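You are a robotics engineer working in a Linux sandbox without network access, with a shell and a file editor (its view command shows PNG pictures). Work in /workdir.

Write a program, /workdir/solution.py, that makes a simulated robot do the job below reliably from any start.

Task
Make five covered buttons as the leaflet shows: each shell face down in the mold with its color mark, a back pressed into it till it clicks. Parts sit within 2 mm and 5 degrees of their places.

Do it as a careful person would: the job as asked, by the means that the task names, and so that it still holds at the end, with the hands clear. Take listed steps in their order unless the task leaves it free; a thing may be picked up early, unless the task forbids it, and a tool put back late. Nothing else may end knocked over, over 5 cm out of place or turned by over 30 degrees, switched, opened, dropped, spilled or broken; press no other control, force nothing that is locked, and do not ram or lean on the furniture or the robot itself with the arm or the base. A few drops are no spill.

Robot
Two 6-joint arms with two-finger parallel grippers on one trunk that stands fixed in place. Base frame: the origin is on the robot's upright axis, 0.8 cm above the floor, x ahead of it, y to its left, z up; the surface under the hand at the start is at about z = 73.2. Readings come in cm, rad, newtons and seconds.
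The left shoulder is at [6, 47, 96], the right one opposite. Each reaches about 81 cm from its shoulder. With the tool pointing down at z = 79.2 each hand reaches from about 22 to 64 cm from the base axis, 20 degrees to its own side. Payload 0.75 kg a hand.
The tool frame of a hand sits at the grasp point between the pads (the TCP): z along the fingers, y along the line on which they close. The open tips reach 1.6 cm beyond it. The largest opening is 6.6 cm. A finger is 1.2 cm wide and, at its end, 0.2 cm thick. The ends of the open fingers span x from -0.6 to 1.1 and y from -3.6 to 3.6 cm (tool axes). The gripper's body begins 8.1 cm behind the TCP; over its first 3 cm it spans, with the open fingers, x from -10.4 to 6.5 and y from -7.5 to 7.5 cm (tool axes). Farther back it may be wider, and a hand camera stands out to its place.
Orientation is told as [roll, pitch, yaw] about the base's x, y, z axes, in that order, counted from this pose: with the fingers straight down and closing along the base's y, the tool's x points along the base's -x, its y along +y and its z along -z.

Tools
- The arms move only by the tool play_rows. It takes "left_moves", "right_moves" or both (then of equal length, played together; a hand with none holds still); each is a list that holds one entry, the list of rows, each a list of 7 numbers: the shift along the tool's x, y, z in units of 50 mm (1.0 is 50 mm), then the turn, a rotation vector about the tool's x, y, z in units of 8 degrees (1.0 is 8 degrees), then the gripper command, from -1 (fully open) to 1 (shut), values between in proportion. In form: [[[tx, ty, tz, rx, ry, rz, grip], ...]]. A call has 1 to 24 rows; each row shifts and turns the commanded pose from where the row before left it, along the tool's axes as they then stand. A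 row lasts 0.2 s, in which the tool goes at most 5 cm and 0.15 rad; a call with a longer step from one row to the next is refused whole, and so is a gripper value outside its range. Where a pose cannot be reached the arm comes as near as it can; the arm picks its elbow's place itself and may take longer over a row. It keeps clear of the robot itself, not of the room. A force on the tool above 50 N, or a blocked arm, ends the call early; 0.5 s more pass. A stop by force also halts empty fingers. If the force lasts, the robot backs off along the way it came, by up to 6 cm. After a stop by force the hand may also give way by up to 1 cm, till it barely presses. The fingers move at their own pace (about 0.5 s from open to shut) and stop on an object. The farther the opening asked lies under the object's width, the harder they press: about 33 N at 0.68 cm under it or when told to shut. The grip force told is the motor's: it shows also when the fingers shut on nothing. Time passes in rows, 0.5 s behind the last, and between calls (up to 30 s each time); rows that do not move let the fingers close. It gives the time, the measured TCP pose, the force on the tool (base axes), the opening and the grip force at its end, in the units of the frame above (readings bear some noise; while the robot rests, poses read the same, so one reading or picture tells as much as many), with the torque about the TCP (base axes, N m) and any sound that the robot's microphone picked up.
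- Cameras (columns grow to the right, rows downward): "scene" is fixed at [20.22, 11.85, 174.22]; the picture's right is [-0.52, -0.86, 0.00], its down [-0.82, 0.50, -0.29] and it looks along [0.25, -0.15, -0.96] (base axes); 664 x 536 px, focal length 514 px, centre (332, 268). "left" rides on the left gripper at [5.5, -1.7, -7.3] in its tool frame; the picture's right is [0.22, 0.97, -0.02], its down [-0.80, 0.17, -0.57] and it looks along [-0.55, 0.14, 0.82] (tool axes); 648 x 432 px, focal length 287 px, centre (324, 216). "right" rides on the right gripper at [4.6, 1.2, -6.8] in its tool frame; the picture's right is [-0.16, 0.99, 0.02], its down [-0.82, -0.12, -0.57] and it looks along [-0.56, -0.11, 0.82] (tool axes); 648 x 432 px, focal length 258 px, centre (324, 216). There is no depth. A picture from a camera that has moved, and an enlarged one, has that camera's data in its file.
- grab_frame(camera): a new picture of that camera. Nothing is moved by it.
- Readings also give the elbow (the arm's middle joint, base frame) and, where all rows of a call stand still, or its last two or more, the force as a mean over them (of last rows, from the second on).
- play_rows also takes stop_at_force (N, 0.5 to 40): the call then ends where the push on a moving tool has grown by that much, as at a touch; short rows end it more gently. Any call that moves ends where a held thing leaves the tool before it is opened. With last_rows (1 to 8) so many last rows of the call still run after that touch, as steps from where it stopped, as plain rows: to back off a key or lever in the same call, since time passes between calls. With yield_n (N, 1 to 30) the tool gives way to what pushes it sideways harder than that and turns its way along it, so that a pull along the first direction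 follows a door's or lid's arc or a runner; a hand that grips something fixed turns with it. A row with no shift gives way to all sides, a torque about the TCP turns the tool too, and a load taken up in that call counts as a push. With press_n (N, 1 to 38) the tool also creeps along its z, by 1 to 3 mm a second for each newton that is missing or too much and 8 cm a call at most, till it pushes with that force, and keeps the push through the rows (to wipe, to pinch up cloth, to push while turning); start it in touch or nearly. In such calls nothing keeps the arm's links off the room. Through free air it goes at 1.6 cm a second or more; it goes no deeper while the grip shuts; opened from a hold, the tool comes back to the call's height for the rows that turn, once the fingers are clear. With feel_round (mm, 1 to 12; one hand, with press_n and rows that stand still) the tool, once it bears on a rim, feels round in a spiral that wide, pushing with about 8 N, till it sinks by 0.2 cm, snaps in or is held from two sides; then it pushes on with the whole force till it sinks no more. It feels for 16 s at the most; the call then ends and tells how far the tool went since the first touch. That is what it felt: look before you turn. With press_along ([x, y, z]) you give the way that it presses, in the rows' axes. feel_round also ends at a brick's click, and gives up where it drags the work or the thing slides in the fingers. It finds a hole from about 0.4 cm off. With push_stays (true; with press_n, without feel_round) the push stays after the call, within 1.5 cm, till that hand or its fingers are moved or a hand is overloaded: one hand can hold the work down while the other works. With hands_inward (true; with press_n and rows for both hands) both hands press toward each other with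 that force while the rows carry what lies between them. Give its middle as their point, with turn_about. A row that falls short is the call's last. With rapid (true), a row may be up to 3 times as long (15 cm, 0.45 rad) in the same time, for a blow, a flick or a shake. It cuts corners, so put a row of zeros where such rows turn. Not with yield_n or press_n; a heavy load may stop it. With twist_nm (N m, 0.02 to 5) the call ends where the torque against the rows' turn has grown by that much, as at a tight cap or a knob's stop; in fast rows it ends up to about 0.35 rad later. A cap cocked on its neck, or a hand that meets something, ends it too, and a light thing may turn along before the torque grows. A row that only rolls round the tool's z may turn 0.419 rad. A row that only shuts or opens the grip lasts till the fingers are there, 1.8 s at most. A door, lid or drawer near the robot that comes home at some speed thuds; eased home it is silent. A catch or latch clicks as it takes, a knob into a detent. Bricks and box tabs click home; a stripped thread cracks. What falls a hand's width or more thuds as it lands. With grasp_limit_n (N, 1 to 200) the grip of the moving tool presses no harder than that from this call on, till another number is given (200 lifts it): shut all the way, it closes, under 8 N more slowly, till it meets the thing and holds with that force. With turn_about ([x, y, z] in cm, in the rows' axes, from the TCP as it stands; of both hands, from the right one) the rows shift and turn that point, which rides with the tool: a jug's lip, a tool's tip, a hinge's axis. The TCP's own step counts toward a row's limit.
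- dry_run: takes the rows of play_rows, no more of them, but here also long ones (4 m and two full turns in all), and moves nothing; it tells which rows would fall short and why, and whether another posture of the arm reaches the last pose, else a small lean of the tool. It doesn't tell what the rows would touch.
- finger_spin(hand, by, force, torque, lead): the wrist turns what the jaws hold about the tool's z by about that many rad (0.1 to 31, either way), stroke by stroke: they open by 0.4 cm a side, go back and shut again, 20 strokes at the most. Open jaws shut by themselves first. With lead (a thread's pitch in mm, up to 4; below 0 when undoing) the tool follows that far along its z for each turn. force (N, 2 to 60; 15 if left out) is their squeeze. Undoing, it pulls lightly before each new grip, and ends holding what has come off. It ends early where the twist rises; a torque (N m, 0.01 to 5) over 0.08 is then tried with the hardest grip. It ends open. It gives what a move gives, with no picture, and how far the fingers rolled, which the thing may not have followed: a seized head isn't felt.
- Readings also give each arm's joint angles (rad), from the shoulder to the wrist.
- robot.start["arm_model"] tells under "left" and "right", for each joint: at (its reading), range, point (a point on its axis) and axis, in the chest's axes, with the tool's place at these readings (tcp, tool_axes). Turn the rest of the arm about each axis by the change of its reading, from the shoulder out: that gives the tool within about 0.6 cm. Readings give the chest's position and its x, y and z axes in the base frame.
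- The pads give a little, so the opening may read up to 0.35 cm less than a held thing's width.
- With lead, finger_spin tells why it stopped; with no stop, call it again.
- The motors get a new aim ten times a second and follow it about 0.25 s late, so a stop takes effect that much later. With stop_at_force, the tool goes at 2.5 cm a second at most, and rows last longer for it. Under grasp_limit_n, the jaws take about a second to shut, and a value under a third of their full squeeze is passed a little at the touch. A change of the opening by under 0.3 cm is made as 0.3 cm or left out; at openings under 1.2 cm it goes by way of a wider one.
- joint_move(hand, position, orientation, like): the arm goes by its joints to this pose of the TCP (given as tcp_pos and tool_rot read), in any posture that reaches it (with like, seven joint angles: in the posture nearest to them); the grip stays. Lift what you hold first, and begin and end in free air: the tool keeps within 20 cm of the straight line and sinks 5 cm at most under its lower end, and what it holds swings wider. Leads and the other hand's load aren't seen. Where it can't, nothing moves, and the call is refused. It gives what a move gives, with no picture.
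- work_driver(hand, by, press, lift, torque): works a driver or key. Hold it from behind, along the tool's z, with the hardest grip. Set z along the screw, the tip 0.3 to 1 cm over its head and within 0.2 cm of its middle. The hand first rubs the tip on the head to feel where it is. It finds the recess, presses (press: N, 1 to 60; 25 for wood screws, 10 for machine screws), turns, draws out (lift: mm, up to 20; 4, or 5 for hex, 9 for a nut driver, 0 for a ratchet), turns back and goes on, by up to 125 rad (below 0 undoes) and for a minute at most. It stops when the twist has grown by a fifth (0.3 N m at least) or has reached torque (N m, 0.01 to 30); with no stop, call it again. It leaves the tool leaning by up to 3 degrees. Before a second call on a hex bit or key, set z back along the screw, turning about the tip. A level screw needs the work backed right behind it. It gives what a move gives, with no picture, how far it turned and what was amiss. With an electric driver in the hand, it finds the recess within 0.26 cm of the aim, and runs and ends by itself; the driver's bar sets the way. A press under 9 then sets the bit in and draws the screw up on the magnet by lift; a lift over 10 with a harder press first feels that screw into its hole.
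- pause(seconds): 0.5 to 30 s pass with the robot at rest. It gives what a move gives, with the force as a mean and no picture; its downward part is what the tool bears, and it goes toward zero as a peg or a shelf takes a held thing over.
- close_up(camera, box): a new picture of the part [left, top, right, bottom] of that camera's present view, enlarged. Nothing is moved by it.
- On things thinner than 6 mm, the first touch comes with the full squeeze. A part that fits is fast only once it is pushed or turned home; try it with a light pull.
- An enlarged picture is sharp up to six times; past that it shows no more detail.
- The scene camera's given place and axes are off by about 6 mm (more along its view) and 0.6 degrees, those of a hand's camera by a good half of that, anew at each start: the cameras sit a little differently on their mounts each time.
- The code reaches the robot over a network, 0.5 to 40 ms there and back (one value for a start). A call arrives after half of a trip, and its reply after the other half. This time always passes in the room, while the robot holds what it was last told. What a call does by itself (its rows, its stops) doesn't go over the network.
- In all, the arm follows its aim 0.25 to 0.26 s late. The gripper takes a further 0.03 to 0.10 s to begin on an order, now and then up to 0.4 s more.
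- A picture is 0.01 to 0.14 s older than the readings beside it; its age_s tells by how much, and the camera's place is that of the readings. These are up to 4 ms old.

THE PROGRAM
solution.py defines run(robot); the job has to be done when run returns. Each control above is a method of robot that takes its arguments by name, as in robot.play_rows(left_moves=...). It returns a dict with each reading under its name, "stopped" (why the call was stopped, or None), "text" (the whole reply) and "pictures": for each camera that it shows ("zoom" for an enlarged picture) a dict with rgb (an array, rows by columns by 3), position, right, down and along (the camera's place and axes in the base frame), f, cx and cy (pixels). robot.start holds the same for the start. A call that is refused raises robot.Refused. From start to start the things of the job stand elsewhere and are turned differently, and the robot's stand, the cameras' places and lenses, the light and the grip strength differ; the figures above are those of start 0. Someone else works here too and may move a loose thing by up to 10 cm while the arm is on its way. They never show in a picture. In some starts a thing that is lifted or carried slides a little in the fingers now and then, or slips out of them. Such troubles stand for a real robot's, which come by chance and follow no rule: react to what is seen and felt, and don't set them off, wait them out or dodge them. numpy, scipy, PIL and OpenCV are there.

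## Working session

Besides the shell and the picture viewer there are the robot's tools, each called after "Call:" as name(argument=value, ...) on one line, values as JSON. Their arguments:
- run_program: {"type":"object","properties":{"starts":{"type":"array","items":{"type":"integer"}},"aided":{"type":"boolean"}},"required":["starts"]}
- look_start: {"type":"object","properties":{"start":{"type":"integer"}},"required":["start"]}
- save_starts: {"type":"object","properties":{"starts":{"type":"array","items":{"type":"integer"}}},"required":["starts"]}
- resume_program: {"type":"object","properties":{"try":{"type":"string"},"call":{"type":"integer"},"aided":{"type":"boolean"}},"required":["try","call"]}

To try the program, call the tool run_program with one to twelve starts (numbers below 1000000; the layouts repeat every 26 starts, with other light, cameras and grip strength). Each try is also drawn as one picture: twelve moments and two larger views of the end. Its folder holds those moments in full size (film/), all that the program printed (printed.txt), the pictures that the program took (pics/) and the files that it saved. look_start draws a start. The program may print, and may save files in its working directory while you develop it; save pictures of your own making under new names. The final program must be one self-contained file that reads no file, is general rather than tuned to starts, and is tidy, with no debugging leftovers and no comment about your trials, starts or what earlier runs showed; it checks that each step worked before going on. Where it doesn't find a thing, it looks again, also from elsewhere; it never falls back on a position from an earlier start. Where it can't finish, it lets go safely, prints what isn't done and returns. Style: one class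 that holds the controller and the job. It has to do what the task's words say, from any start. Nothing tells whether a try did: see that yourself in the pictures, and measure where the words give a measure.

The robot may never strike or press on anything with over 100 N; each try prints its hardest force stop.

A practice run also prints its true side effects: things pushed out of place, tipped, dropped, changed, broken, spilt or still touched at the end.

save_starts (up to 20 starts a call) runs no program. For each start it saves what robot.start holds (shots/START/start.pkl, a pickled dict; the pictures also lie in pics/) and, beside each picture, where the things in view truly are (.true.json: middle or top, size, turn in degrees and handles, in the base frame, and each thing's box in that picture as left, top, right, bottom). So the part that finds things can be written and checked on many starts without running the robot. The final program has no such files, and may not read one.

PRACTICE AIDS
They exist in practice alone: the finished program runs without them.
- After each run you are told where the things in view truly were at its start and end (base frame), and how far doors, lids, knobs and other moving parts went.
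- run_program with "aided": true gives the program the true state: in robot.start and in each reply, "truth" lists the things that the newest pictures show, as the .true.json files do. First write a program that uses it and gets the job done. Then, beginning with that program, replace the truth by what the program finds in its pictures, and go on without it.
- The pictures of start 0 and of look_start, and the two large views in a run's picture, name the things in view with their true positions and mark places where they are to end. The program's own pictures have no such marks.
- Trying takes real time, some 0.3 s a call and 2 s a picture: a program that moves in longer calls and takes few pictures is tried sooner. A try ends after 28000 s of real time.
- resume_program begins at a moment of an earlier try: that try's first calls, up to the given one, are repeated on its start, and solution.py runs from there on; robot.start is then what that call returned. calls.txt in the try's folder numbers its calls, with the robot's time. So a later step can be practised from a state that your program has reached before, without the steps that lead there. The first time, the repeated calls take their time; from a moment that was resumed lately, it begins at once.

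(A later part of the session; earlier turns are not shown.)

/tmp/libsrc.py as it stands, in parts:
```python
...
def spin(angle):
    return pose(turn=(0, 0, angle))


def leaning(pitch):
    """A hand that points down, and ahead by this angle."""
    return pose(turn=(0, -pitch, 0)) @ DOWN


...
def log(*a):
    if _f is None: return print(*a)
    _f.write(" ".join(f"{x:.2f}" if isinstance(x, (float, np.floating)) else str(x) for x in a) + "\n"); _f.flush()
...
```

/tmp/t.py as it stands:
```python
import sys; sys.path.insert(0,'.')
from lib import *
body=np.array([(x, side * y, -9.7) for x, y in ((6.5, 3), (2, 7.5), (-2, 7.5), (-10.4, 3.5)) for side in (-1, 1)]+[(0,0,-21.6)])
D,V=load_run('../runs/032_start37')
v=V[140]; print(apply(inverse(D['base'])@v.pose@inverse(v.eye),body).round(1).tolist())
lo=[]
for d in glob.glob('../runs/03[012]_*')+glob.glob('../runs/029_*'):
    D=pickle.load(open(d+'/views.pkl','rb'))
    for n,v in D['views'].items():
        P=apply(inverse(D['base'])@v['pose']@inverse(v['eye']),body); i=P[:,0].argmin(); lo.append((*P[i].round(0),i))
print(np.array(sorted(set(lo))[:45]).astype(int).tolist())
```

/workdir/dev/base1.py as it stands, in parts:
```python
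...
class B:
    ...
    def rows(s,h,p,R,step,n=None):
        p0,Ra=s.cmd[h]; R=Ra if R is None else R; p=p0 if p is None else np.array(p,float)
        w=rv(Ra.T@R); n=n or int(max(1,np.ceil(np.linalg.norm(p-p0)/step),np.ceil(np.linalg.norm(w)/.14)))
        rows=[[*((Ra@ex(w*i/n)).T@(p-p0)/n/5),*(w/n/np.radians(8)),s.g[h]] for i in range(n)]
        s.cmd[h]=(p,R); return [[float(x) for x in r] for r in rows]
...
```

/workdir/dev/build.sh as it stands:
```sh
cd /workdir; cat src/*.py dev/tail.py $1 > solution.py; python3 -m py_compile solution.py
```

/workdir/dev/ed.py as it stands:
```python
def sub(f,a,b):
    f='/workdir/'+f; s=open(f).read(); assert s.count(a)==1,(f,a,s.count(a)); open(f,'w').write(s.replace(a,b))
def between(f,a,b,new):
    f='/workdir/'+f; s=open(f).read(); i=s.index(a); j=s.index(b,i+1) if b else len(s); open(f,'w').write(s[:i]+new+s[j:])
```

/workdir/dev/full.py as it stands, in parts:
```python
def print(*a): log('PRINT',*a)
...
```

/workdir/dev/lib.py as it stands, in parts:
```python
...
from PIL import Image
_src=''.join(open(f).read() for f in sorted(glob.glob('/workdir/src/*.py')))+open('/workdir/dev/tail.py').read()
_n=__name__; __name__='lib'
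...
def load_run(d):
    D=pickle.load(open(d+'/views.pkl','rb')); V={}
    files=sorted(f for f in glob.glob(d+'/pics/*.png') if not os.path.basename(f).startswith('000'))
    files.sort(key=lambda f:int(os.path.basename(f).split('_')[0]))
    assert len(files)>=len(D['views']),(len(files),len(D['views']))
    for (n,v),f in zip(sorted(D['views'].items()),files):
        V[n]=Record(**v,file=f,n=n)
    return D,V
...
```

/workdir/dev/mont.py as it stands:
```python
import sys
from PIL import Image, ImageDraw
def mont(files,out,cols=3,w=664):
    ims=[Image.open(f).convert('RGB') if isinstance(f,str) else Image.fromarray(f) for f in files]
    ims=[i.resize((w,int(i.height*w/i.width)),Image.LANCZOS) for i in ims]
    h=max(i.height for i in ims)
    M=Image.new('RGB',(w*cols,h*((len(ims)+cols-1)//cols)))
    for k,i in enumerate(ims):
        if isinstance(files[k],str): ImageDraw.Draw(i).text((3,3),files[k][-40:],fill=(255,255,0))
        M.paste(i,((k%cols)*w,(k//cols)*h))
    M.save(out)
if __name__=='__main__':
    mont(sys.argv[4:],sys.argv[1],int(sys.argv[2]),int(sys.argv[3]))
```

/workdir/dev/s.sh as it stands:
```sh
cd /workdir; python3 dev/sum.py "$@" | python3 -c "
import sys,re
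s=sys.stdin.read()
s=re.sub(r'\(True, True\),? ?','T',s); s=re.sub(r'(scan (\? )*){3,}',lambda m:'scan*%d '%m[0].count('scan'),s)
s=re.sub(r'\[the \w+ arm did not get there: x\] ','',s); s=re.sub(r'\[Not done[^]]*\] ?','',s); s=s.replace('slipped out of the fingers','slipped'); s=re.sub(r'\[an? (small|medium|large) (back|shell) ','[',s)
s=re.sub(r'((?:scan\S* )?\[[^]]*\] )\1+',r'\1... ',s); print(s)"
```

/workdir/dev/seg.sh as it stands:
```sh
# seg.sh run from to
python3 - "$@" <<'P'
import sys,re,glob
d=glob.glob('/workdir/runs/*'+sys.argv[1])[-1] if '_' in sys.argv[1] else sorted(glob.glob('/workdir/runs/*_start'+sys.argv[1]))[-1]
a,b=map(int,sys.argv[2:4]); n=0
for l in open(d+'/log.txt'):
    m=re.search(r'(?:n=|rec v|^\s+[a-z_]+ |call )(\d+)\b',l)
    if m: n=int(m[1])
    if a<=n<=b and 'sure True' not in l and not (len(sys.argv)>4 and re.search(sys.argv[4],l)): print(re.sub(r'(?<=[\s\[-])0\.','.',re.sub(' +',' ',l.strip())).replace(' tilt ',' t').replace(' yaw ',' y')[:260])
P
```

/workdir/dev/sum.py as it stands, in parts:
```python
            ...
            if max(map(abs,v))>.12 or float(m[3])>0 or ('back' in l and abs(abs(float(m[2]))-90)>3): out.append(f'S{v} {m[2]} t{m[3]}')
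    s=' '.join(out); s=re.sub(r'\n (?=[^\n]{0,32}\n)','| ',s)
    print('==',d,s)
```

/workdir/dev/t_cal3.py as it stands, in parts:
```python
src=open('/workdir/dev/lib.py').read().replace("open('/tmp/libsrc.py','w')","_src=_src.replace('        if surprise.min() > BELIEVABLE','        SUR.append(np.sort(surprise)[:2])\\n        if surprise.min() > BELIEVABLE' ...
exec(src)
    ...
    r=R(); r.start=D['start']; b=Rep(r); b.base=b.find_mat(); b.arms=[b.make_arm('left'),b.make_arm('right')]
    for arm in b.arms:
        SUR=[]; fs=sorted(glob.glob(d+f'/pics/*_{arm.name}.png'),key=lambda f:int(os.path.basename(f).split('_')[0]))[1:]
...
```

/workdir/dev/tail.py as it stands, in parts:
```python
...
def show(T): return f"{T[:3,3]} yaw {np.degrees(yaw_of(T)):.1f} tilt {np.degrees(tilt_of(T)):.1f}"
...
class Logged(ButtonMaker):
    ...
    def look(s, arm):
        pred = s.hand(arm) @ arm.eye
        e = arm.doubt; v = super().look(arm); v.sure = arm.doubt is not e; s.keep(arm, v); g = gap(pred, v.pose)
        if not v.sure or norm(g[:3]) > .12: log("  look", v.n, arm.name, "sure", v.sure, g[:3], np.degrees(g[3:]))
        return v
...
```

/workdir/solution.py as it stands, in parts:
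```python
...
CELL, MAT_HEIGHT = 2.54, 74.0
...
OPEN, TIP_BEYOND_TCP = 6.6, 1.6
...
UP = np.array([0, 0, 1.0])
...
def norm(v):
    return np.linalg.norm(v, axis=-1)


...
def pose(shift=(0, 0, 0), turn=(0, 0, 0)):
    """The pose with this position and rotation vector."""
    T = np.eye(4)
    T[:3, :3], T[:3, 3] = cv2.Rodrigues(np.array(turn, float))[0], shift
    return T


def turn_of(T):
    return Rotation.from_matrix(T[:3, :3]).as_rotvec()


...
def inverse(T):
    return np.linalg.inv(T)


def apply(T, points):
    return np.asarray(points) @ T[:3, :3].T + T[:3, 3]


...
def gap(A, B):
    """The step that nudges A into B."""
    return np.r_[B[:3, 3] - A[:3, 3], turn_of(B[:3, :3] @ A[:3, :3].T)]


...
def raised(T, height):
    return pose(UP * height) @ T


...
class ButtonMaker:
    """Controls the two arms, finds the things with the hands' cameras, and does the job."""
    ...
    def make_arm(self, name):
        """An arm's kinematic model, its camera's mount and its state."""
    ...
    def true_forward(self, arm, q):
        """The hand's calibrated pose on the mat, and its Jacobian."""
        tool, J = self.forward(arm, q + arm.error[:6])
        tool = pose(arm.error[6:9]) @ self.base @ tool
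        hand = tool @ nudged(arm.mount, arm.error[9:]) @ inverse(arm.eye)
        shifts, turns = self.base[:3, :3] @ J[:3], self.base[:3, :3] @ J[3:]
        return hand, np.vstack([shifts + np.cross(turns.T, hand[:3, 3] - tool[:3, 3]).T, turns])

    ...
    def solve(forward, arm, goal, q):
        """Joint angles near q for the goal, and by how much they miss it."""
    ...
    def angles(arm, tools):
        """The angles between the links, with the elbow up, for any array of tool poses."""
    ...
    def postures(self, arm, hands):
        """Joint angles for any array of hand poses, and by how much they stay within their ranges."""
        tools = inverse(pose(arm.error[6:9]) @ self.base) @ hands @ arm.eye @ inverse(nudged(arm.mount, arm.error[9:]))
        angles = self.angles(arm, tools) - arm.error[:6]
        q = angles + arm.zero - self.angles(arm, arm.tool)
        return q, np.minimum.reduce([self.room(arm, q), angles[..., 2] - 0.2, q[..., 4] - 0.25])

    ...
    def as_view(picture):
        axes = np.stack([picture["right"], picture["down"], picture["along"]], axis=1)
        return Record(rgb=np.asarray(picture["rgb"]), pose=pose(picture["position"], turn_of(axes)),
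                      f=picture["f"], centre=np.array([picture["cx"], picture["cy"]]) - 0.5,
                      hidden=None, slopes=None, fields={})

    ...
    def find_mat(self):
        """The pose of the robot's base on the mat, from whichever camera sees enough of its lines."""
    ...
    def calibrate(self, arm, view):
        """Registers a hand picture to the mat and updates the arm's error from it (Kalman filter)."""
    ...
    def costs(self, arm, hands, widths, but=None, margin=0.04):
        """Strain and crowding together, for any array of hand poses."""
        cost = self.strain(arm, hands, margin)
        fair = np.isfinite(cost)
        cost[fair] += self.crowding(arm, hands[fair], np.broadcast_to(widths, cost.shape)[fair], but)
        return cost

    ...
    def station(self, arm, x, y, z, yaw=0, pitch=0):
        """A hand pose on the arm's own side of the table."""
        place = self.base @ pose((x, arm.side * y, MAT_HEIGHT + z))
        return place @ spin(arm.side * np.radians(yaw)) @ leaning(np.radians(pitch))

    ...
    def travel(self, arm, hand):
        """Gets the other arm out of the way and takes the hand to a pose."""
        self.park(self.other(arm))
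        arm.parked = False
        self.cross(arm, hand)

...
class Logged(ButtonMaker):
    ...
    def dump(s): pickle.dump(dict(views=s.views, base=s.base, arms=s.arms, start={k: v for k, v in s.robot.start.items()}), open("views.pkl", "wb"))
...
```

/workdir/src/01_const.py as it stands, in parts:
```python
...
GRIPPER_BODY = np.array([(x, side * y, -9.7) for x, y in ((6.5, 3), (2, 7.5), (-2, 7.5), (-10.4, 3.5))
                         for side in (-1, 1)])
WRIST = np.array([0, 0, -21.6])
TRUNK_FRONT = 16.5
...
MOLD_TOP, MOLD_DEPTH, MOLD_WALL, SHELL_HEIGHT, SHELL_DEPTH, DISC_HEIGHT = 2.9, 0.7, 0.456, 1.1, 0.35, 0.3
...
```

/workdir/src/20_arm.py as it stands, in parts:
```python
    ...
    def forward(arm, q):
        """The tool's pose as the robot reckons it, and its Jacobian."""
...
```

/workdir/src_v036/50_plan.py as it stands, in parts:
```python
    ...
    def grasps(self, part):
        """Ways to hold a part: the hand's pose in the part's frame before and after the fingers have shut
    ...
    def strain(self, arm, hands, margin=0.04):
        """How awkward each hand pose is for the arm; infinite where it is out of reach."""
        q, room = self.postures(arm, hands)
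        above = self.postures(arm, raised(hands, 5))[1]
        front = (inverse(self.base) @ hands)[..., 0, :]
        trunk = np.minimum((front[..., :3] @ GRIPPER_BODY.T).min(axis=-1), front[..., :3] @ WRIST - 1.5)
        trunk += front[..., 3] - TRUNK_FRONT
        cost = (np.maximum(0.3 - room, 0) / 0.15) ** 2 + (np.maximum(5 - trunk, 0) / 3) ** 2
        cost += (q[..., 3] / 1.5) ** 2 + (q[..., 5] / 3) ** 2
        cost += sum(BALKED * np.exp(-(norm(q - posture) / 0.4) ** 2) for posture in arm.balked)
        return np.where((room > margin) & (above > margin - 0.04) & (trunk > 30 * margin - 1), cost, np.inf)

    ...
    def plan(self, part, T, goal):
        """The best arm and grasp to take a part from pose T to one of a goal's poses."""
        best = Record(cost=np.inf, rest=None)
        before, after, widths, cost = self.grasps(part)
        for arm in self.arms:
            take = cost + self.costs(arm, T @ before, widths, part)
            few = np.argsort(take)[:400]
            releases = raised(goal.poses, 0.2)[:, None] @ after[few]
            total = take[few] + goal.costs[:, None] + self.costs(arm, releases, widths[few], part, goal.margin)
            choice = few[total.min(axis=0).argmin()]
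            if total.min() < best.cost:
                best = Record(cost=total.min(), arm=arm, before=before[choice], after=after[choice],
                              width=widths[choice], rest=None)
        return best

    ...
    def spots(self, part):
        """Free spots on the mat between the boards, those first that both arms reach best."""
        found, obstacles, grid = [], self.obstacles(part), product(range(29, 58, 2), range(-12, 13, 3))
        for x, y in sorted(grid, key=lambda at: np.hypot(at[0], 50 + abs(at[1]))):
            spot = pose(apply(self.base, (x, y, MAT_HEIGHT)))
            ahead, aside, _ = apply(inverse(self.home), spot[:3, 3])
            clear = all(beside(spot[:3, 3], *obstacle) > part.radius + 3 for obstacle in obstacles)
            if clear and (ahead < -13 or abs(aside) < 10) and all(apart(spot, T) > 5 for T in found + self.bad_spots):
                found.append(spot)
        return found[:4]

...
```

```bash
cd /workdir && sed -e "s/SUR.append(np.sort(surprise)\[:2\])/SUR.append(np.sort(surprise)[:2]); surprise.min()>5 and print('   ',f[-14:],surprise.min().round(1),misses[surprise.argmin()][:3],np.degrees(misses[surprise.argmin()][3:]),spread[:3],np.degrees(spread[3:]),len(self.mat_lines(view)[0]),q)/" -e "s#^for d in sorted.*#for d in ['/workdir/runs/'+x for x in '021_start47 030_start10 030_start18 037_start209 037_start217'.split()]:#" -e "s/for arm in b.arms:/for arm in b.arms[:1]:/" dev/t_cal3.py > /tmp/t.py && python3 /tmp/t.py
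```

```text
Traceback (most recent call last):
  File "/tmp/t.py", line 2, in <module>
    exec(src)
    ~~~~^^^^^
  File "<string>", line 8, in <module>
  File "/tmp/libsrc.py", line 613
    SUR.append(np.sort(surprise)[:2]); surprise.min()>5 and print(,f[-14:],surprise.min().round(1),misses[surprise.argmin()][:3],np.degrees(misses[surprise.argmin()][3:]),spread[:3],np.degrees(spread[3:]),len(self.mat_lines(view)[0]),q)
                                                                  ^
SyntaxError: invalid syntax
```

```bash
cd /workdir && sed -i "s/print('   ',/print(/" /tmp/t.py && python3 /tmp/t.py
```

```text
s/092_left.png 5.0 [0.07 0.07 0.08] [ 0.04  0.25 -0.18] [0.04 0.04 0.04] [0.1 0.1 0.1] 796 [ 0.52  0.9   1.03 -0.02  0.95 -0.01]
s/314_left.png 8.5 [ 0.13 -0.07 -0.2 ] [-0.36  0.16 -0.28] [0.04 0.04 0.05] [0.1  0.11 0.11] 1115 [ 0.49  0.64  1.6   0.61  0.58 -1.17]
/021_start47 left 46 45 worst [3.14 5.   8.5 ] second [ 1.06 11.54 11.71 10.56 16.75] 19.0 [-2.6  -0.59 -0.96]
s/239_left.png 7.5 [-0.22  0.07  0.06] [ 0.14 -0.13  0.27] [0.04 0.04 0.04] [0.1  0.1  0.11] 1362 [ 0.72  0.61  1.66  0.54  0.61 -1.26]
/030_start10 left 28 27 worst [2.65 2.84 7.46] second [ 1.21  8.58 12.5   9.27 16.94] 17.0 [ 0.23 -0.21 -0.03]
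s/095_left.png 6.8 [ 0.   -0.18 -0.11] [ 0.01 -0.26  0.17] [0.04 0.04 0.04] [0.09 0.1  0.1 ] 645 [0.62 0.98 0.93 0.05 0.75 0.02]
s/297_left.png 5.3 [ 0.08 -0.08 -0.09] [-0.08 -0.1   0.23] [0.04 0.04 0.04] [0.1 0.1 0.1] 1180 [ 0.87  1.04  0.82 -0.09  0.74  0.26]
/030_start18 left 32 32 worst [2.93 5.29 6.84] second [ 1.88  2.67 14.16  9.99 17.57] 19.0 [-0.87 -0.53 -1.1 ]
s/070_left.png 6.3 [ 0.04 -0.04  0.18] [-0.01  0.33  0.03] [0.04 0.04 0.04] [0.1 0.1 0.1] 669 [ 0.74  0.94  0.97 -0.08  1.02 -0.01]
037_start209 left 36 36 worst [2.91 3.13 6.3 ] second [ 1.58 10.32 13.31  9.56 18.56] 18.0 [-0.02 -0.5  -0.03]
s/095_left.png 9.7 [-0.12 -0.09 -0.15] [-0.   -0.63  0.23] [0.04 0.04 0.04] [0.1 0.1 0.1] 1053 [0.56 0.94 0.99 0.07 0.86 0.01]
037_start217 left 70 70 worst [2.44 2.94 9.73] second [ 1.39  2.18 12.5   9.21 17.13] 17.0 [ 0.38 -0.52  0.  ]
```

```bash
cd /workdir && cat > /tmp/u.py <<'E'
exec(open('/workdir/dev/lib.py').read())
import re
ims=[]
for d,name in (('030_start10','239'),('030_start18','095'),('030_start18','297'),('037_start209','070')):
    D,V=load_run('/workdir/runs/'+d); v=[v for v in V.values() if os.path.basename(v.file).startswith(name)][0]
    L=open('/workdir/runs/'+d+'/log.txt').read().split('\n'); i=[k for k,l in enumerate(L) if re.match(rf'\s*(look|stays) {v.n} ',l)]
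    print(d,v.n); print('\n'.join(l[:150] for l in L[i[0]-5:i[-1]+1])); ims.append(v.file)
mont(ims,'/tmp/m.png',2,500)
E
python3 /tmp/u.py
```

```text
030_start10 207
complete n=200 t=258 cpu=80 mold6.2 shell
take n=200 t=258 cpu=80 medium shell mold6.2
    route 200 medium shell mold6.2 -> plan(left 2.3 w3.9 pitch25 skew0 z-0.30 rest=False)
  look 204 left sure True [-0.02  0.08 -0.12] [-0.06  0.05  0.01]
    rec v205 medium shell 1 ([42.    7.45  2.76] yaw 40.9 tilt 0.5 0.83) true [42.57  7.96] d3.9 yaw -90 tilt 0
  look 207 left sure True [-0.22  0.04  0.04] [ 0.08 -0.03  0.3 ]
    stays 207 True part 0.63 [-0.13 -0.02 -0.01]
030_start18 81
  SEATED small shell mold11.2 [-0.01  0.06 -0.01] yaw -15.0 tilt 0.0
complete n=74 t=86 cpu=16 mold-11.2 shell
take n=74 t=86 cpu=16 small shell mold-11.2
    route 74 small shell mold-11.2 -> plan(left 6.8 w2.7 pitch30 skew0 z-0.21 rest=True)
    rec v79 small shell 1 ([53.19 19.83  2.55] yaw 5.3 tilt 0.3 0.82) true [53.59 20.34] d2.7 yaw -90 tilt 0
  look 81 left sure True [ 0.03 -0.13 -0.11] [-0.01 -0.31  0.25]
    stays 81 True part 0.69 [-0.01 -0.14 -0.03]
030_start18 264
  look 260 left sure True [-0.12  0.05  0.07] [-0.01  0.2  -0.08]
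    fit_block 260 (v260) 0.25 -> ([47.95  0.07  2.74] yaw -0.3 tilt 0.0 0.65)
    fit_block 261 (v260 v261) 0.08 -> ([47.94  0.08  2.76] yaw -0.3 tilt 0.0 0.66)
    fit_block 261 (v261) 0.08 -> ([47.94  0.08  2.77] yaw -0.3 tilt 0.0 0.66)
    held 262 True [0.74 0.75 0.75] [-0.02 -0.04  0.06] [ 1.  1. -0.] [47.77  5.75  6.05] yaw -15.8 tilt 1.0 true [48.32  6.19] d3.5 yaw -118 tilt 0
  look 264 left sure True [ 0.09  0.01 -0.1 ] [-0.11 -0.13  0.19]
    stays 264 True block 0.64 [ 0.09 -0.05 -0.05]
037_start209 59
seat_shell n=51 t=68 cpu=16 left mold11.2
    fit_block 55 (v55) 0.25 -> ([50.67  5.14  2.91] yaw -0.1 tilt 0.0 0.78)
    fit_block 56 (v55 v56) 0.08 -> ([50.66  5.15  2.9 ] yaw -0.0 tilt 0.0 0.77)
    fit_block 56 (v56) 0.08 -> ([50.65  5.15  2.89] yaw -0.1 tilt 0.0 0.85)
    held 57 True [0.7  0.7  0.71] [-0.   -0.07 -0.01] [ 1.  1. -0.] [50.84 16.37  6.75] yaw -14.8 tilt 1.2 true [50.47 17.19] d2.9 yaw -110 tilt 1
  look 59 left sure True [0.05 0.   0.2 ] [-0.04  0.32 -0.03]
    stays 59 True block 0.74 [-0.01 -0.03  0.09]
```

View /tmp/m.png

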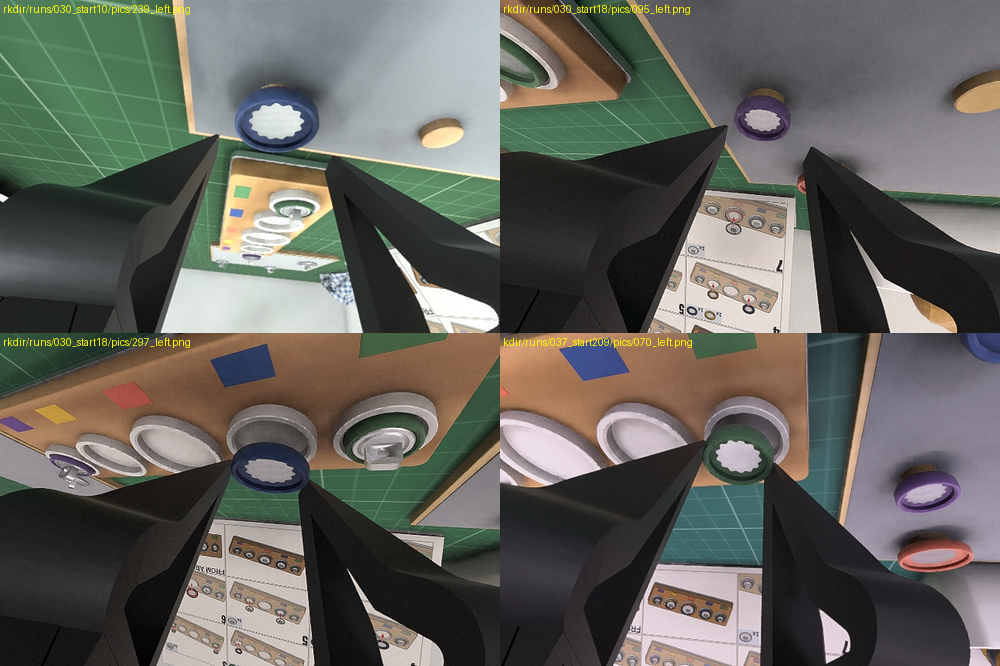

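```bash
cd /workdir && cat > dev/t_cal4.py <<'E'
exec(open('/workdir/dev/lib.py').read())
import re
BELIEVABLE=6
class R: pass
class Rep(ButtonMaker):
    def joints(s,arm,tool=None):
        if tool is None: return super().joints(arm)
        return s.solve(s.forward,arm,tool,s.angles(arm,tool)+arm.zero-s.angles(arm,arm.tool))[0]
A=[]
for d in sorted(glob.glob('/workdir/runs/030*')+glob.glob('/workdir/runs/037*09')+glob.glob('/workdir/runs/037*15')):
    D,V=load_run(d); L=open(d+'/log.txt').read()
    st={int(m[1]):np.array(m[2].split(),float) for m in re.finditer(r'stays (\d+) True \w+ \S+ \[(.*)\]',L)}
    r=R(); r.start=D['start']; b=Rep(r); b.base=b.find_mat(); b.arms=[b.make_arm('left'),b.make_arm('right')]
    for n,v in sorted(V.items()):
        if 'zoom' in v.file: continue
        arm=b.arms[v.arm=='right']; p=json.load(open(v.file[:-3]+'json')); p['rgb']=np.array(Image.open(v.file).convert('RGB')); view=b.as_view(p)
        pred=b.true_forward(arm,b.joints(arm,view.pose@inverse(arm.mount)))[0]@arm.eye
        b.calibrate(arm,view)
        if n in st:
            used=pose(np.r_[CELL*np.round(gap(v.pose,pred)[:2]/CELL),0])@v.pose
            at=(used@inverse(v.eye))[:3,3]-UP; A.append(np.r_[st[n],st[n]+apply(pred@inverse(used),at)-at])
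A=np.array(A); print(len(A),'rms with',np.sqrt((A[:,:3]**2).mean(0))*10,'without',np.sqrt((A[:,3:]**2).mean(0))*10,'max',norm(A[:,:2]).max(),norm(A[:,3:5]).max())
E
python3 dev/t_cal4.py
cat > dev/trunk.py <<'E'
def run(robot):
    import pickle,re
    b=ButtonMaker(robot); b.base=pose((0,0,-MAT_HEIGHT)); b.arms=[b.make_arm('left'),b.make_arm('right')]
    out=[]; rng=np.random.default_rng(1)
    for arm in b.arms:
        b.travel(arm,b.station(arm,36,10,9,-45))
        k=0
        while k<220:
            y,z=rng.uniform(-14,24),rng.choice([.4,.4,4,7]); yaw,pitch=rng.uniform(-200,110),rng.uniform(-45,55)
            H=np.array([b.station(arm,x,y,z,yaw,pitch) for x in np.arange(35,12,-1.)])
            q,room=b.postures(arm,H)
            if room.min()<.05: continue
            k+=1; rows=[]; sent=arm.sent
            for h in H:
                tool=inverse(b.base)@h@pose((0,0,-TIP_BEYOND_TCP)); step=inverse(sent)@tool; sent=tool
                rows.append(np.r_[step[:3,3]/5,turn_of(step)/np.radians(8),-1].tolist())
            try: t=robot.dry_run(**{arm.name+'_moves':[rows]})['text']
            except robot.Refused as e: t='REF '+str(e)
            out.append((arm.name,y,z,yaw,pitch,H,q,t))
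    pickle.dump((out,b.arms),open('trunk.pkl','wb'))
    for o in out[:3]: print(o[:5],o[-1][:400])
E
cat src/*.py dev/trunk.py > solution.py
```

```text
222 rms with [0.26 0.27 0.25] without [0.31 0.31 0.31] max 0.16552945357246848 0.16355164206730716
```

Call:
run_program(starts=[0], aided=true)

```text
start 0: the program ran to its end; ended at 14 s after 444 calls; force stops 0; side effects: none; picture: runs/038_start0/film.png
truly, at the start (base frame, cm): mold block middle [45.6, 4.1, 74.6], turned -76.0 degrees; button shell middle [44.6, 33.1, 75.3], turned -76.0 degrees; button shell middle [38.3, 22.8, 75.3], turned -76.0 degrees; button shell middle [53.7, 30.1, 75.3], turned -76.0 degrees; button shell middle [36.3, 31.1, 75.3], turned -76.0 degrees; button shell middle [46.6, 24.8, 75.3], turned -76.0 degrees; small button back middle [65.1, -27.9, 74.8], turned -143.0 degrees; medium button back middle [62.0, -24.3, 74.8], turned -79.0 degrees; large button back middle [44.4, -16.2, 74.8], turned 115.0 degrees; medium button back middle [45.7, -28.7, 74.4], turned -116.0 degrees; small button back middle [54.5, -30.2, 74.8], turned -58.0 degrees; shell board middle [44.6, 31.1, 74.0], turned -76.0 degrees; backs board middle [57.3, -20.3, 73.7], turned -76.0 degrees
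truly, at the end (base frame, cm): mold block middle [45.6, 4.1, 74.6], turned -76.0 degrees; button shell middle [44.6, 33.1, 75.3], turned -76.0 degrees; button shell middle [38.3, 22.8, 75.3], turned -76.0 degrees; button shell middle [53.7, 30.1, 75.3], turned -76.0 degrees; button shell middle [36.3, 31.1, 75.3], turned -76.0 degrees; button shell middle [46.6, 24.8, 75.3], turned -76.0 degrees; small button back middle [65.1, -27.9, 74.8], turned -143.0 degrees; medium button back middle [62.0, -24.3, 74.8], turned -79.0 degrees; large button back middle [44.4, -16.2, 74.8], turned 115.0 degrees; medium button back middle [45.7, -28.7, 74.4], turned -116.0 degrees; small button back middle [54.5, -30.2, 74.8], turned -58.0 degrees; shell board middle [44.6, 31.1, 74.0], turned -76.0 degrees; backs board middle [57.3, -20.3, 73.7], turned -76.0 degrees; folded yellow t-shirt middle [36.3, 59.0, 76.3], turned -75.0 degrees; folded yellow t-shirt middle [37.1, 59.6, 74.2], turned -78.0 degrees; button leaflet middle [77.2, 9.6, 87.2], turned -76.0 degrees
('left', 5.449221738609754, np.float64(7.0), -155.31052005691353, 49.864944713724384) left hand would fall short: row 18, 19, 20, 21, 22, 23 (row 18: the arm would meet the robot's body; short by 1.3 cm and 0.0 rad; no clear posture reaches the last pose from here)
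('left', -2.478596486917491, np.float64(0.4), -158.44707385337892, -4.68870135528708) left hand would fall short: row 14, 15, 16, 17, 18, 19, 20, 21, 22, 23 (row 14: the arm would meet the robot's body; short by 0.8 cm and 0.0 rad; no clear posture reaches the last pose from here)
('left', -6.2687008543063145, np.float64(0.4), -118.68286446302665, 30.036467263005264) left hand would fall short: row 14, 15, 16, 17, 18, 19, 20, 21, 22, 23 (row 14: the arm would meet the robot's body; short by 0.4 cm and 0.0 rad; no clear posture reaches the last pose from here)
```

```bash
cd /workdir && cat > dev/t_trunk.py <<'E'
exec(open('/workdir/dev/lib.py').read())
import re
out,arms=pickle.load(open('/workdir/runs/038_start0/trunk.pkl','rb'))
base=pose((0,0,-MAT_HEIGHT)); R=[]; why=Counter(); HS=[]
for name,y,z,yaw,pitch,H,q,t in out:
    m=re.search(r'\(row (\d+): ([^;]*); short by ([\d.]+) cm',t)
    if not m: why[t[:50]]+=1; continue
    why[m[2]]+=1; k=int(m[1])-1
    if 'body' not in m[2]: continue
    if k==0: why['first']+=1; print('first',name,round(y),z,round(yaw),round(pitch),t[-110:-50]); continue
    h=pose((float(m[3]),0,0))@H[k]; front=h[0]
    model=min((front[:3]@GRIPPER_BODY.T).min(),front[:3]@WRIST-1.5)+front[3]-TRUNK_FRONT
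    R.append((name=='left',y,z,yaw,pitch,h[0,3],model)); HS.append(h)
R=np.array(R); HS=np.array(HS); print(why); print(np.percentile(R[:,-1],[0,5,25,50,75,95,100]))
import matplotlib; matplotlib.use('Agg'); import matplotlib.pyplot as P
f,a=P.subplots(2,2,figsize=(12,8))
for ax,(i,c) in zip(a.flat,((1,2),(3,4),(4,3),(5,3))): P.colorbar(ax.scatter(R[:,i],R[:,-1],c=R[:,c],cmap='jet',s=12)); ax.set_xlabel('arm y z yaw pitch x'.split()[i]+' / colour '+'arm y z yaw pitch x'.split()[c]); ax.grid()
P.tight_layout(); P.savefig('/tmp/m.png',dpi=80)
E
python3 dev/t_trunk.py 2>&1 | tail -20
```

```text
Counter({"the arm would meet the robot's body": 438, "the arm can't take that pose from this posture": 2})
[-10.02  -6.6   -2.45  -0.64   0.65   2.36   3.61]
Traceback (most recent call last):
  File "/workdir/dev/t_trunk.py", line 15, in <module>
    import matplotlib; matplotlib.use('Agg'); import matplotlib.pyplot as P
    ^^^^^^^^^^^^^^^^^
ModuleNotFoundError: No module named 'matplotlib'
```

```bash
cd /workdir && sed -i '/^import matplotlib/,$d' dev/t_trunk.py && cat >> dev/t_trunk.py <<'E'
from scipy.optimize import least_squares
for lo,hi in ((-14,-8),(-8,0),(0,8),(8,14),(14,19),(19,24)):
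    for z in (.4,4,7):
        m=(R[:,1]>lo)&(R[:,1]<hi)&(R[:,2]==z); print(lo,z,np.percentile(R[m,-1],[0,50,100]),end=' | ')
    print()
def clear(p):
    F,W=p[:2]; S=p[2:].reshape(-1,4); S=np.vstack([S,S*(1,-1,1,1)])
    pts=S[:,:3]@HS[:,:3,:3].transpose(0,2,1)+HS[:,None,:3,3]
    e=np.abs(pts[...,:2])-(F,W); d=norm(np.maximum(e,0))+np.minimum(e.max(-1),0)
    return (d-S[:,3]).min(1)
rng=np.random.default_rng(0)
for n in (2,3,4,5):
    best=None
    for t in range(25):
        p=np.r_[rng.uniform(5,14),rng.uniform(5,14),np.c_[rng.uniform(-9,6,n),rng.uniform(0,6,n),rng.uniform(-24,-4,n),rng.uniform(3,9,n)].ravel()]
        r=least_squares(lambda p:np.r_[clear(p),.01*p[2:].reshape(-1,4)[:,:2].ravel()],p,loss='soft_l1',max_nfev=150)
        if best is None or r.cost<best.cost: best=r
    print(n,best.x[:2],'\n',best.x[2:].reshape(-1,4),np.percentile(clear(best.x),[0,5,25,50,75,95,100]))
E
python3 dev/t_trunk.py 2>&1 | tail -32
```

```text
Counter({"the arm would meet the robot's body": 438, "the arm can't take that pose from this posture": 2})
[-10.02  -6.6   -2.45  -0.64   0.65   2.36   3.61]
-14 0.4 [-3.6   0.58  1.16] | -14 4 [-2.25 -0.8   3.44] | -14 7 [-5.65 -1.    0.17] | 
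-8 0.4 [-6.58  0.01  1.56] | -8 4 [-7.78 -2.53 -0.55] | -8 7 [-9.63 -3.51  2.64] | 
0 0.4 [-6.33 -0.1   3.23] | 0 4 [-7.13 -0.81  2.98] | 0 7 [-9.63 -2.68  1.99] | 
8 0.4 [-6.54  0.37  3.42] | 8 4 [-5.93 -0.69  1.51] | 8 7 [-10.02  -2.5    1.7 ] | 
14 0.4 [-3.44  0.37  3.61] | 14 4 [-4.36 -0.75  3.05] | 14 7 [-9.94 -2.18  2.26] | 
19 0.4 [-4.58  0.41  3.26] | 19 4 [-5.12 -0.65  3.39] | 19 7 [-9.67 -2.22  1.88] | 
2 [12.24 35.43] 
 [[ -8.73  12.37 -52.36  -9.22]
 [  0.14   3.91  -4.44   7.6 ]] [-2.63 -1.77 -0.75  0.02  0.73  2.58  6.04]
3 [-516.2     9.94] 
 [[-21.49   8.5  -29.99 517.5 ]
 [  0.09   4.53  -3.14 535.28]
 [ 18.29   9.36 -23.65 517.78]] [-1.72 -1.26 -0.59 -0.05  0.6   1.46  3.23]
4 [118.16 139.89] 
 [[  -2.59   25.22  -23.13 -117.2 ]
 [ -21.63   -8.08  -26.99 -117.01]
 [   0.17    3.89   -2.83  -98.99]
 [  18.13   11.27  -21.64 -116.86]] [-1.28 -0.97 -0.51 -0.06  0.51  1.41  3.71]
5 [-184.15   19.87] 
 [[-21.55   8.41 -29.86 185.32]
 [ 19.32   7.12 -22.47 185.2 ]
 [ 11.63  22.59 -13.68 185.05]
 [ -9.53  23.86 -13.64 184.96]
 [  0.11   3.14  -2.48 203.41]] [-1.11 -0.73 -0.4  -0.06  0.37  1.08  2.44]
```

```bash
cd /workdir && sed -i '/^for lo,hi in/,$d' dev/t_trunk.py && cat >> dev/t_trunk.py <<'E'
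def clear(p):
    F,Z,F2=p[:3]; S=p[3:].reshape(-1,4); S=np.vstack([S,S*(1,-1,1,1)])
    pts=S[:,:3]@HS[:,:3,:3].transpose(0,2,1)+HS[:,None,:3,3]
    e=pts[...,[0,2]]-(F,Z); d=norm(np.maximum(e,0))+np.minimum(e.max(-1),0); d=np.minimum(d,pts[...,0]-F2)
    return (d-S[:,3]).min(1)
rng=np.random.default_rng(0)
for n in (1,2,3,4):
    best=None
    for t in range(30):
        p=np.r_[rng.uniform(12,18),rng.uniform(-2,10),rng.uniform(0,10),np.c_[rng.uniform(-9,6,n),rng.uniform(0,6,n),rng.uniform(-20,0,n),rng.uniform(1,7,n)].ravel()]
        r=least_squares(lambda p:np.r_[clear(p),.05*p[3:]],p,loss='soft_l1',max_nfev=150)
        if best is None or r.cost<best.cost: best=r
    print(n,best.x[:3],'\n',best.x[3:].reshape(-1,4),np.percentile(clear(best.x),[0,5,25,50,75,95,100]))
m=R[:,2]<1; lean=-HS[:,0,2]
for lo in np.arange(-.8,.8,.2): k=m&(lean>lo)&(lean<lo+.2); print(round(lo,1),k.sum(),np.percentile(R[k,5],[0,50,100]))
E
python3 dev/t_trunk.py 2>&1 | tail -24
```

```text
Counter({"the arm would meet the robot's body": 438, "the arm can't take that pose from this posture": 2})
[-10.02  -6.6   -2.45  -0.64   0.65   2.36   3.61]
1 [32.07  2.7  18.9 ] 
 [[-0.03 -3.58 -2.92  0.4 ]] [-1.09 -0.85 -0.42  0.01  0.22  2.76  6.08]
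2 [24.38 15.3   8.92] 
 [[ -2.45  -0.93 -14.68  -0.32]
 [  0.03   3.38  -4.66  -4.03]] [-2.25 -1.02 -0.31  0.04  0.32  0.8   2.56]
3 [ 14.43   7.23 -23.92] 
 [[  0.25   3.16  -9.93   7.59]
 [  0.05   3.66  -3.36   5.18]
 [-10.97  -1.92 -13.01   3.57]] [-1.2  -0.64 -0.23 -0.02  0.22  0.72  3.22]
4 [22.19 12.77 -0.11] 
 [[  5.27   1.61  -9.6   -3.8 ]
 [ -3.5    0.   -14.52   1.55]
 [  0.02   3.55  -3.01  -2.91]
 [  0.08   4.01  -7.49  -1.49]] [-1.64 -0.66 -0.2   0.04  0.17  0.65  1.32]
-0.8 10 [28.3 31.6 34.7]
-0.6 23 [27.1 29.2 34.4]
-0.4 26 [24.9 26.8 32.7]
-0.2 44 [21.1 24.2 27.2]
-0.0 60 [19.5 23.4 24.8]
0.2 33 [17.9 21.5 23. ]
0.4 13 [18.5 19.2 20.7]
0.6 9 [16.8 18.1 19.5]
```

```bash
cd /workdir && sed -i '/^def clear/,$d' dev/t_trunk.py && cat >> dev/t_trunk.py <<'E'
def clear(S):
    S=np.reshape(S,(-1,4)); S=np.vstack([S,S*(1,-1,1,1)])
    return (HS[:,0,:3]@S[:,:3].T+HS[:,0,3:]-S[:,3]).min(1)
low=R[:,2]<1
S0=np.array([(6.5,3,-9.7,16.5),(0,7.5,-9.7,17.5),(-10.4,3.5,-9.7,16.5),(0,0,-21.6,18),(0,3.6,-3,19.4)])
def rep(S): print(np.reshape(S,(-1,4)),np.percentile(clear(S)[low],[0,5,25,50,75,95,100]),np.percentile(clear(S)[~low],[0,5,25,50,75,95,100]))
rep(S0)
for S in (S0,S0[[0,1,2,4]],S0[[1,2,4]],S0[[1,4]]):
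    def res(p): c=clear(p); return np.r_[np.where(c>0,2*c,c*low),.1*(p-S.ravel())]
    rep(least_squares(res,S.ravel()).x)
E
python3 dev/t_trunk.py 2>&1 | tail -19; grep -n "WRIST\|TRUNK_FRONT\|GRIPPER_BODY" src/*.py
```

```text
[[  6.5   3.   -9.7  16.5]
 [  0.    7.5  -9.7  17.5]
 [-10.4   3.5  -9.7  16.5]
 [  0.    0.  -21.6  18. ]
 [  0.    3.6  -3.   19.4]] [-6.58 -4.63 -1.17 -0.17  0.46  2.38  3.61] [-10.02  -8.18  -3.65  -2.    -0.54   0.48   3.44]
[[ 17.48   3.92 -16.22   4.78]
 [ -0.02   4.49 -10.99  20.47]
 [ -6.03   0.75 -26.83  16.65]
 [ -2.79   0.57 -21.88  17.31]
 [ -0.03   3.83  -4.94  20.51]] [-4.45 -1.67 -0.52 -0.21  0.08  0.49  1.66] [-16.28  -7.42  -3.11  -1.57  -0.8   -0.23   0.6 ]
[[ 18.48  -4.23 -16.58   3.72]
 [ -0.04   3.7  -10.19  21.26]
 [ -6.03   0.76 -26.81  16.66]
 [  0.01   4.    -4.38  20.14]] [-4.46 -1.67 -0.56 -0.21  0.08  0.47  1.65] [-16.27  -7.42  -3.12  -1.56  -0.79  -0.2    0.53]
[[  0.09   2.4  -10.82  22.18]
 [ -5.92  -0.67 -26.59  16.84]
 [ -0.08   4.13  -5.02  20.4 ]] [-4.49 -1.68 -0.72 -0.34 -0.    0.9   1.65] [-16.23  -7.72  -2.87  -1.71  -0.95  -0.2    0.61]
[[ -2.04   0.   -16.15  23.42]
 [ -0.16   3.64  -6.07  21.15]] [-5.74 -3.45 -0.86 -0.36  0.05  0.98  2.01] [-13.33  -8.58  -3.02  -1.71  -0.9    0.1    0.76]
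src/01_const.py:11:GRIPPER_BODY = np.array([(x, side * y, -9.7) for x, y in ((6.5, 3), (2, 7.5), (-2, 7.5), (-10.4, 3.5))
src/01_const.py:13:WRIST = np.array([0, 0, -21.6])
src/01_const.py:14:TRUNK_FRONT = 16.5
src/50_plan.py:33:        trunk = np.minimum((front[..., :3] @ GRIPPER_BODY.T).min(axis=-1), front[..., :3] @ WRIST - 1.5)
src/50_plan.py:34:        trunk += front[..., 3] - TRUNK_FRONT
src/50_plan.py:55:        points = np.vstack(fingers + [GRIPPER_BODY, arm.eye[:3, 3] + (1.5, 0, 0.5)])
```

```bash
cd /workdir && python3 - <<'E'
import sys; sys.path.insert(0,'dev')
from ed import *
sub('src/01_const.py','''WRIST = np.array([0, 0, -21.6])
TRUNK_FRONT = 16.5
''','''# Points of the fingers, the gripper's body and the wrist, and how far ahead of the base the trunk keeps them
HAND_POINTS = np.array([(0, 4.1, -5), (0, -4.1, -5), (0, 2.4, -10.8), (0, -2.4, -10.8), (-5.9, 0, -26.6)])
TRUNK_FRONT = np.array([20.4, 20.4, 22.2, 22.2, 17.0])
''')
sub('src/50_plan.py','''        trunk = np.minimum((front[..., :3] @ GRIPPER_BODY.T).min(axis=-1), front[..., :3] @ WRIST - 1.5)
        trunk += front[..., 3] - TRUNK_FRONT
        cost = (np.maximum(0.3 - room, 0) / 0.15) ** 2 + (np.maximum(5 - trunk, 0) / 3) ** 2
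''','''        trunk = (front[..., :3] @ HAND_POINTS.T - TRUNK_FRONT).min(axis=-1) + front[..., 3]
        cost = (np.maximum(0.3 - room, 0) / 0.15) ** 2 + (np.maximum(4 - trunk, 0) / 1.3) ** 2
''')
sub('src/50_plan.py','(trunk > 30 * margin - 1)','(trunk > 30 * margin - 1.7)')
sub('src/50_plan.py','range(29, 58, 2)','range(31, 58, 2)')
sub('dev/tail.py','e = arm.doubt; v = super().look(arm); v.sure = arm.doubt is not e;','v = super().look(arm); v.sure = v.registered;')
sub('dev/sum.py',"s=' '.join(out);","s=' '.join(out); s=re.sub(r'\\n \\d+ \\S+ (?=\\n)','',s);")
E
cat > dev/t_far.py <<'E'
exec(open('/workdir/dev/lib.py').read())
class R: pass
for d in ('037_start215','029_start21','021_start47'):
    d='/workdir/runs/'+d; D=pickle.load(open(d+'/views.pkl','rb')); r=R(); r.start=D['start']; b=ButtonMaker(r); b.base=D['base']; b.arms=D['arms']
    import re
    m=re.findall(r'fit_block.*?\(\[(.*?)\] yaw (\S+)',open(d+'/log.txt').read())[-1]; p=np.array(m[0].split(),float); b.block=pose(p)@spin(np.radians(float(m[1]))); b.scale=p[2]/MOLD_TOP
    seat=b.seat(b.molds[2],'back'); print(d,show(inverse(b.base)@seat))
    for arm in b.arms:
        arm.balked=[]
        for quarter in (0,-arm.side):
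            o=[]
            for pitch in np.radians(np.arange(30,81,5)):
                h=seat@spin(quarter*np.pi/2)@pose((0.3*np.sin(pitch),0,.25+.4*np.sin(pitch)))@leaning(pitch); o.append(b.postures(arm,h)[1])
            print(arm.name,quarter,np.array(o))
E
python3 dev/t_far.py
```

```text
/workdir/runs/037_start215 [55.64  0.41 77.03] yaw 2.8 tilt 0.0
left 0 [-0.2  -0.01  0.04  0.06  0.07  0.06  0.05  0.03  0.   -0.04 -0.08]
left -1 [-0.1   0.01  0.06  0.08  0.09  0.08  0.07  0.05  0.02 -0.01 -0.06]
right 0 [-0.21 -0.04  0.02  0.06  0.07  0.07  0.06  0.04  0.02 -0.02 -0.06]
right 1 [-0.21 -0.21 -0.21 -0.08 -0.05 -0.04 -0.05 -0.07 -0.1  -0.14 -0.19]
/workdir/runs/029_start21 [56.77 -3.01 77.1 ] yaw 8.2 tilt 0.0
left 0 [-0.2  -0.2  -0.2  -0.2  -0.2  -0.23 -0.25 -0.28 -0.31 -0.34 -0.37]
left -1 [-0.2  -0.2  -0.2  -0.07 -0.01  0.02  0.02  0.02 -0.   -0.03 -0.07]
right 0 [0.12 0.18 0.21 0.23 0.24 0.24 0.23 0.21 0.18 0.15 0.11]
right 1 [-0.2  -0.2  -0.2  -0.13 -0.08 -0.08 -0.09 -0.11 -0.14 -0.19 -0.25]
/workdir/runs/021_start47 [56.39 -3.99 77.05] yaw 8.1 tilt 0.0
left 0 [-0.2  -0.2  -0.2  -0.2  -0.21 -0.23 -0.26 -0.28 -0.31 -0.34 -0.37]
left -1 [-0.2  -0.2  -0.2  -0.06 -0.    0.02  0.02  0.01 -0.   -0.03 -0.07]
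right 0 [0.12 0.18 0.21 0.23 0.24 0.24 0.23 0.21 0.18 0.15 0.11]
right 1 [-0.2  -0.2  -0.2  -0.2  -0.1  -0.09 -0.1  -0.12 -0.15 -0.2  -0.27]
```

```bash
cd /workdir && sh dev/s.sh runs/029_start21 && cat >> dev/t_far.py <<'E'
            pitch=.8; h=seat@spin(quarter*np.pi/2)@pose((0.3*np.sin(pitch),0,.25+.4*np.sin(pitch)))@leaning(pitch); q=b.postures(arm,h)[0]; print('    q',q,'elbow',b.angles(arm,b.forward(arm,q)[0])[2].round(2))
    print(arm.limits.T)
E
python3 dev/t_far.py | head -23
```

```text
== runs/029_start21 | 42 11.2s scan scan l2p20 | 85 -11.2s l6p15> r2p20 
 142 11.2b scan*3 r8p10> l2p25 | 229 -11.2b r4p25 | 263 6.2s l3p30 | 295 -6.2s l6p5> r2p20 | 349 6.2b r14p15k14> l4p35 
 409 -6.2b r45p35 S[-0.08, -0.15, 0.09] 86.9 t0.0 | 444 0.0s l6p40 
 472 0.0b r46p35 S[-0.04, -0.02, 0.01] -121.2 t0.0 
 END 0.9436 [[26.5, 8.5, 2.7]] [TTTTT]

/workdir/runs/037_start215 [55.64  0.41 77.03] yaw 2.8 tilt 0.0
left 0 [-0.2  -0.01  0.04  0.06  0.07  0.06  0.05  0.03  0.   -0.04 -0.08]
    q [ 0.95  1.16  0.77 -0.85  0.9   1.42] elbow 0.58
left -1 [-0.1   0.01  0.06  0.08  0.09  0.08  0.07  0.05  0.02 -0.01 -0.06]
    q [ 0.58  1.14  0.81  0.89  0.86 -1.45] elbow 0.62
right 0 [-0.21 -0.04  0.02  0.06  0.07  0.07  0.06  0.04  0.02 -0.02 -0.06]
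    q [ 0.93  1.16  0.76 -0.83  0.89  1.37] elbow 0.57
right 1 [-0.21 -0.21 -0.21 -0.08 -0.05 -0.04 -0.05 -0.07 -0.1  -0.14 -0.19]
    q [ 0.56  1.29  0.49  0.81  1.1  -1.34] elbow 0.29
[[-3.05 -1.82  0.03 -3.05 -1.83 -3.05]
 [ 3.05  1.22  3.11  3.05  2.2   3.05]]
/workdir/runs/029_start21 [56.77 -3.01 77.1 ] yaw 8.2 tilt 0.0
left 0 [-0.2  -0.2  -0.2  -0.2  -0.2  -0.23 -0.25 -0.28 -0.31 -0.34 -0.37]
    q [ 0.99  1.41  0.2  -0.79  1.22  1.31] elbow 0.0
left -1 [-0.2  -0.2  -0.2  -0.07 -0.01  0.02  0.02  0.02 -0.   -0.03 -0.07]
    q [ 0.65  1.27  0.47  0.67  0.91 -1.06] elbow 0.28
right 0 [0.12 0.18 0.21 0.23 0.24 0.24 0.23 0.21 0.18 0.15 0.11]
    q [ 0.85  0.99  1.06 -0.9   0.67  1.32] elbow 0.86
right 1 [-0.2  -0.2  -0.2  -0.13 -0.08 -0.08 -0.09 -0.11 -0.14 -0.19 -0.25]
    q [ 0.49  1.34  0.35  0.8   1.27 -1.42] elbow 0.15
[[-3.05 -1.82  0.03 -3.05 -1.83 -3.05]
 [ 3.05  1.22  3.11  3.05  2.2   3.05]]
/workdir/runs/021_start47 [56.39 -3.99 77.05] yaw 8.1 tilt 0.0
```

```bash
cd /workdir && python3 - <<'E'
s=open('dev/t_far.py').read()
s=s[:s.index("            o=[]")]+'''            H=np.array([raised(seat,.2)@spin(quarter*np.pi/2)@pose((0.3*np.sin(pitch),0,.25+.4*np.sin(pitch)))@leaning(pitch) for pitch in np.radians(np.arange(30,61,5))])
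            if b.postures(arm,H)[1].max()>0: print(arm.name,'END' if quarter==0 else 'SIDE',b.postures(arm,H)[1],'above',b.postures(arm,raised(H,5))[1],'cost',b.costs(arm,H,1.3,None,.08))
'''
open('dev/t_far.py','w').write(s)
E
python3 dev/t_far.py; sh dev/seg.sh 029_start21 472 480 | head -12; grep -n "END_GRIP\|0.62, 0" runs/029_start21/solution.py
```

```text
/workdir/runs/037_start215 [55.64  0.41 77.03] yaw 2.8 tilt 0.0
left END [-0.2  -0.01  0.04  0.06  0.07  0.07  0.06] above [-0.2   0.07  0.12  0.15  0.17  0.17  0.17] cost [inf inf inf inf inf inf inf]
left SIDE [-0.09  0.01  0.06  0.08  0.09  0.09  0.08] above [-0.2   0.09  0.14  0.17  0.19  0.19  0.19] cost [ inf  inf  inf 2.65  inf  inf  inf]
right END [-0.21 -0.04  0.03  0.06  0.07  0.08  0.07] above [-0.21  0.03  0.11  0.15  0.17  0.18  0.18] cost [inf inf inf inf inf inf inf]
/workdir/runs/029_start21 [56.77 -3.01 77.1 ] yaw 8.2 tilt 0.0
left SIDE [-0.2  -0.2  -0.2  -0.06 -0.    0.02  0.03] above [-0.2  -0.2  -0.2   0.01  0.09  0.12  0.13] cost [inf inf inf inf inf inf inf]
right END [0.12 0.18 0.21 0.23 0.24 0.24 0.23] above [0.19 0.25 0.3  0.32 0.34 0.34 0.34] cost [1.51 0.86 0.66 0.71 0.91 1.24 1.64]
/workdir/runs/021_start47 [56.39 -3.99 77.05] yaw 8.1 tilt 0.0
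left SIDE [-0.2  -0.2  -0.2  -0.06 -0.    0.02  0.03] above [-0.2  -0.2  -0.2   0.02  0.09  0.12  0.13] cost [inf inf inf inf inf inf inf]
right END [0.12 0.18 0.21 0.24 0.24 0.24 0.23] above [0.19 0.25 0.3  0.32 0.34 0.34 0.34] cost [1.52 0.85 0.65 0.69 0.89 1.21 1.62]
rec v472 large shell 1 ([ 55.72 -12.61 3.08] y40.9 t.4 .82) true [ 55.28 -12.89] d4.5 y-95 t0
SEATED large shell mold0.0 [-. .1 -.02] y14.7 t.0
complete n=472 t=521 cpu=122 mold0.0 back
take n=472 t=521 cpu=122 large back mold0.0
route 472 large back mold0.0 -> plan(right 45.8 w0.5 pitch35 skew0 z0.48 rest=False)
rec v478 large back 1 ([ 50.39 -45.05 1.33] y-74.9 t.0 .72) true [ 49.7 -45.33] d4.0 y-75 t0
45:DETOUR, END_GRIP, ASKEW = 4, 25, 40         # planning costs: a stop on the mat, a shank held by its ends, or not in line
982:                found += [(turn @ held, turn @ held, 2 * part.radius, cost + 20 * max(pitch - 0.62, 0)) for turn in SPINS]
987:                              SHANK[1 - k % 2] * self.scale, cost + 1 + 12 * abs(skew) + 30 * abs(roll) + END_GRIP * (k % 2)))
```

```bash
cd /workdir && grep -lE "plan\(\w+ \S+ w1\.[1-4]" runs/*/log.txt; python3 - <<'E'
import sys; sys.path.insert(0,'dev')
from ed import *
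sub('src/50_plan.py','''            few = np.argsort(take)[:400]
''','''            ranked = np.argsort(take)
            few = ranked[np.sort(np.unique(holds[ranked], return_index=True)[1])[:400]]   # the best way to each hold
''')
sub('src/50_plan.py','''        before, after, widths, cost = self.grasps(part)
''','''        before, after, widths, cost = self.grasps(part)
        holds = np.unique(after, axis=0, return_inverse=True)[1].ravel()
''')
E
sh dev/build.sh dev/full.py; awk 'length>120' src/*.py
```

```text
runs/020_start55/log.txt
runs/021_start47/log.txt
runs/021_start52/log.txt
runs/021_start59/log.txt
runs/021_start68/log.txt
runs/027_start15/log.txt
```

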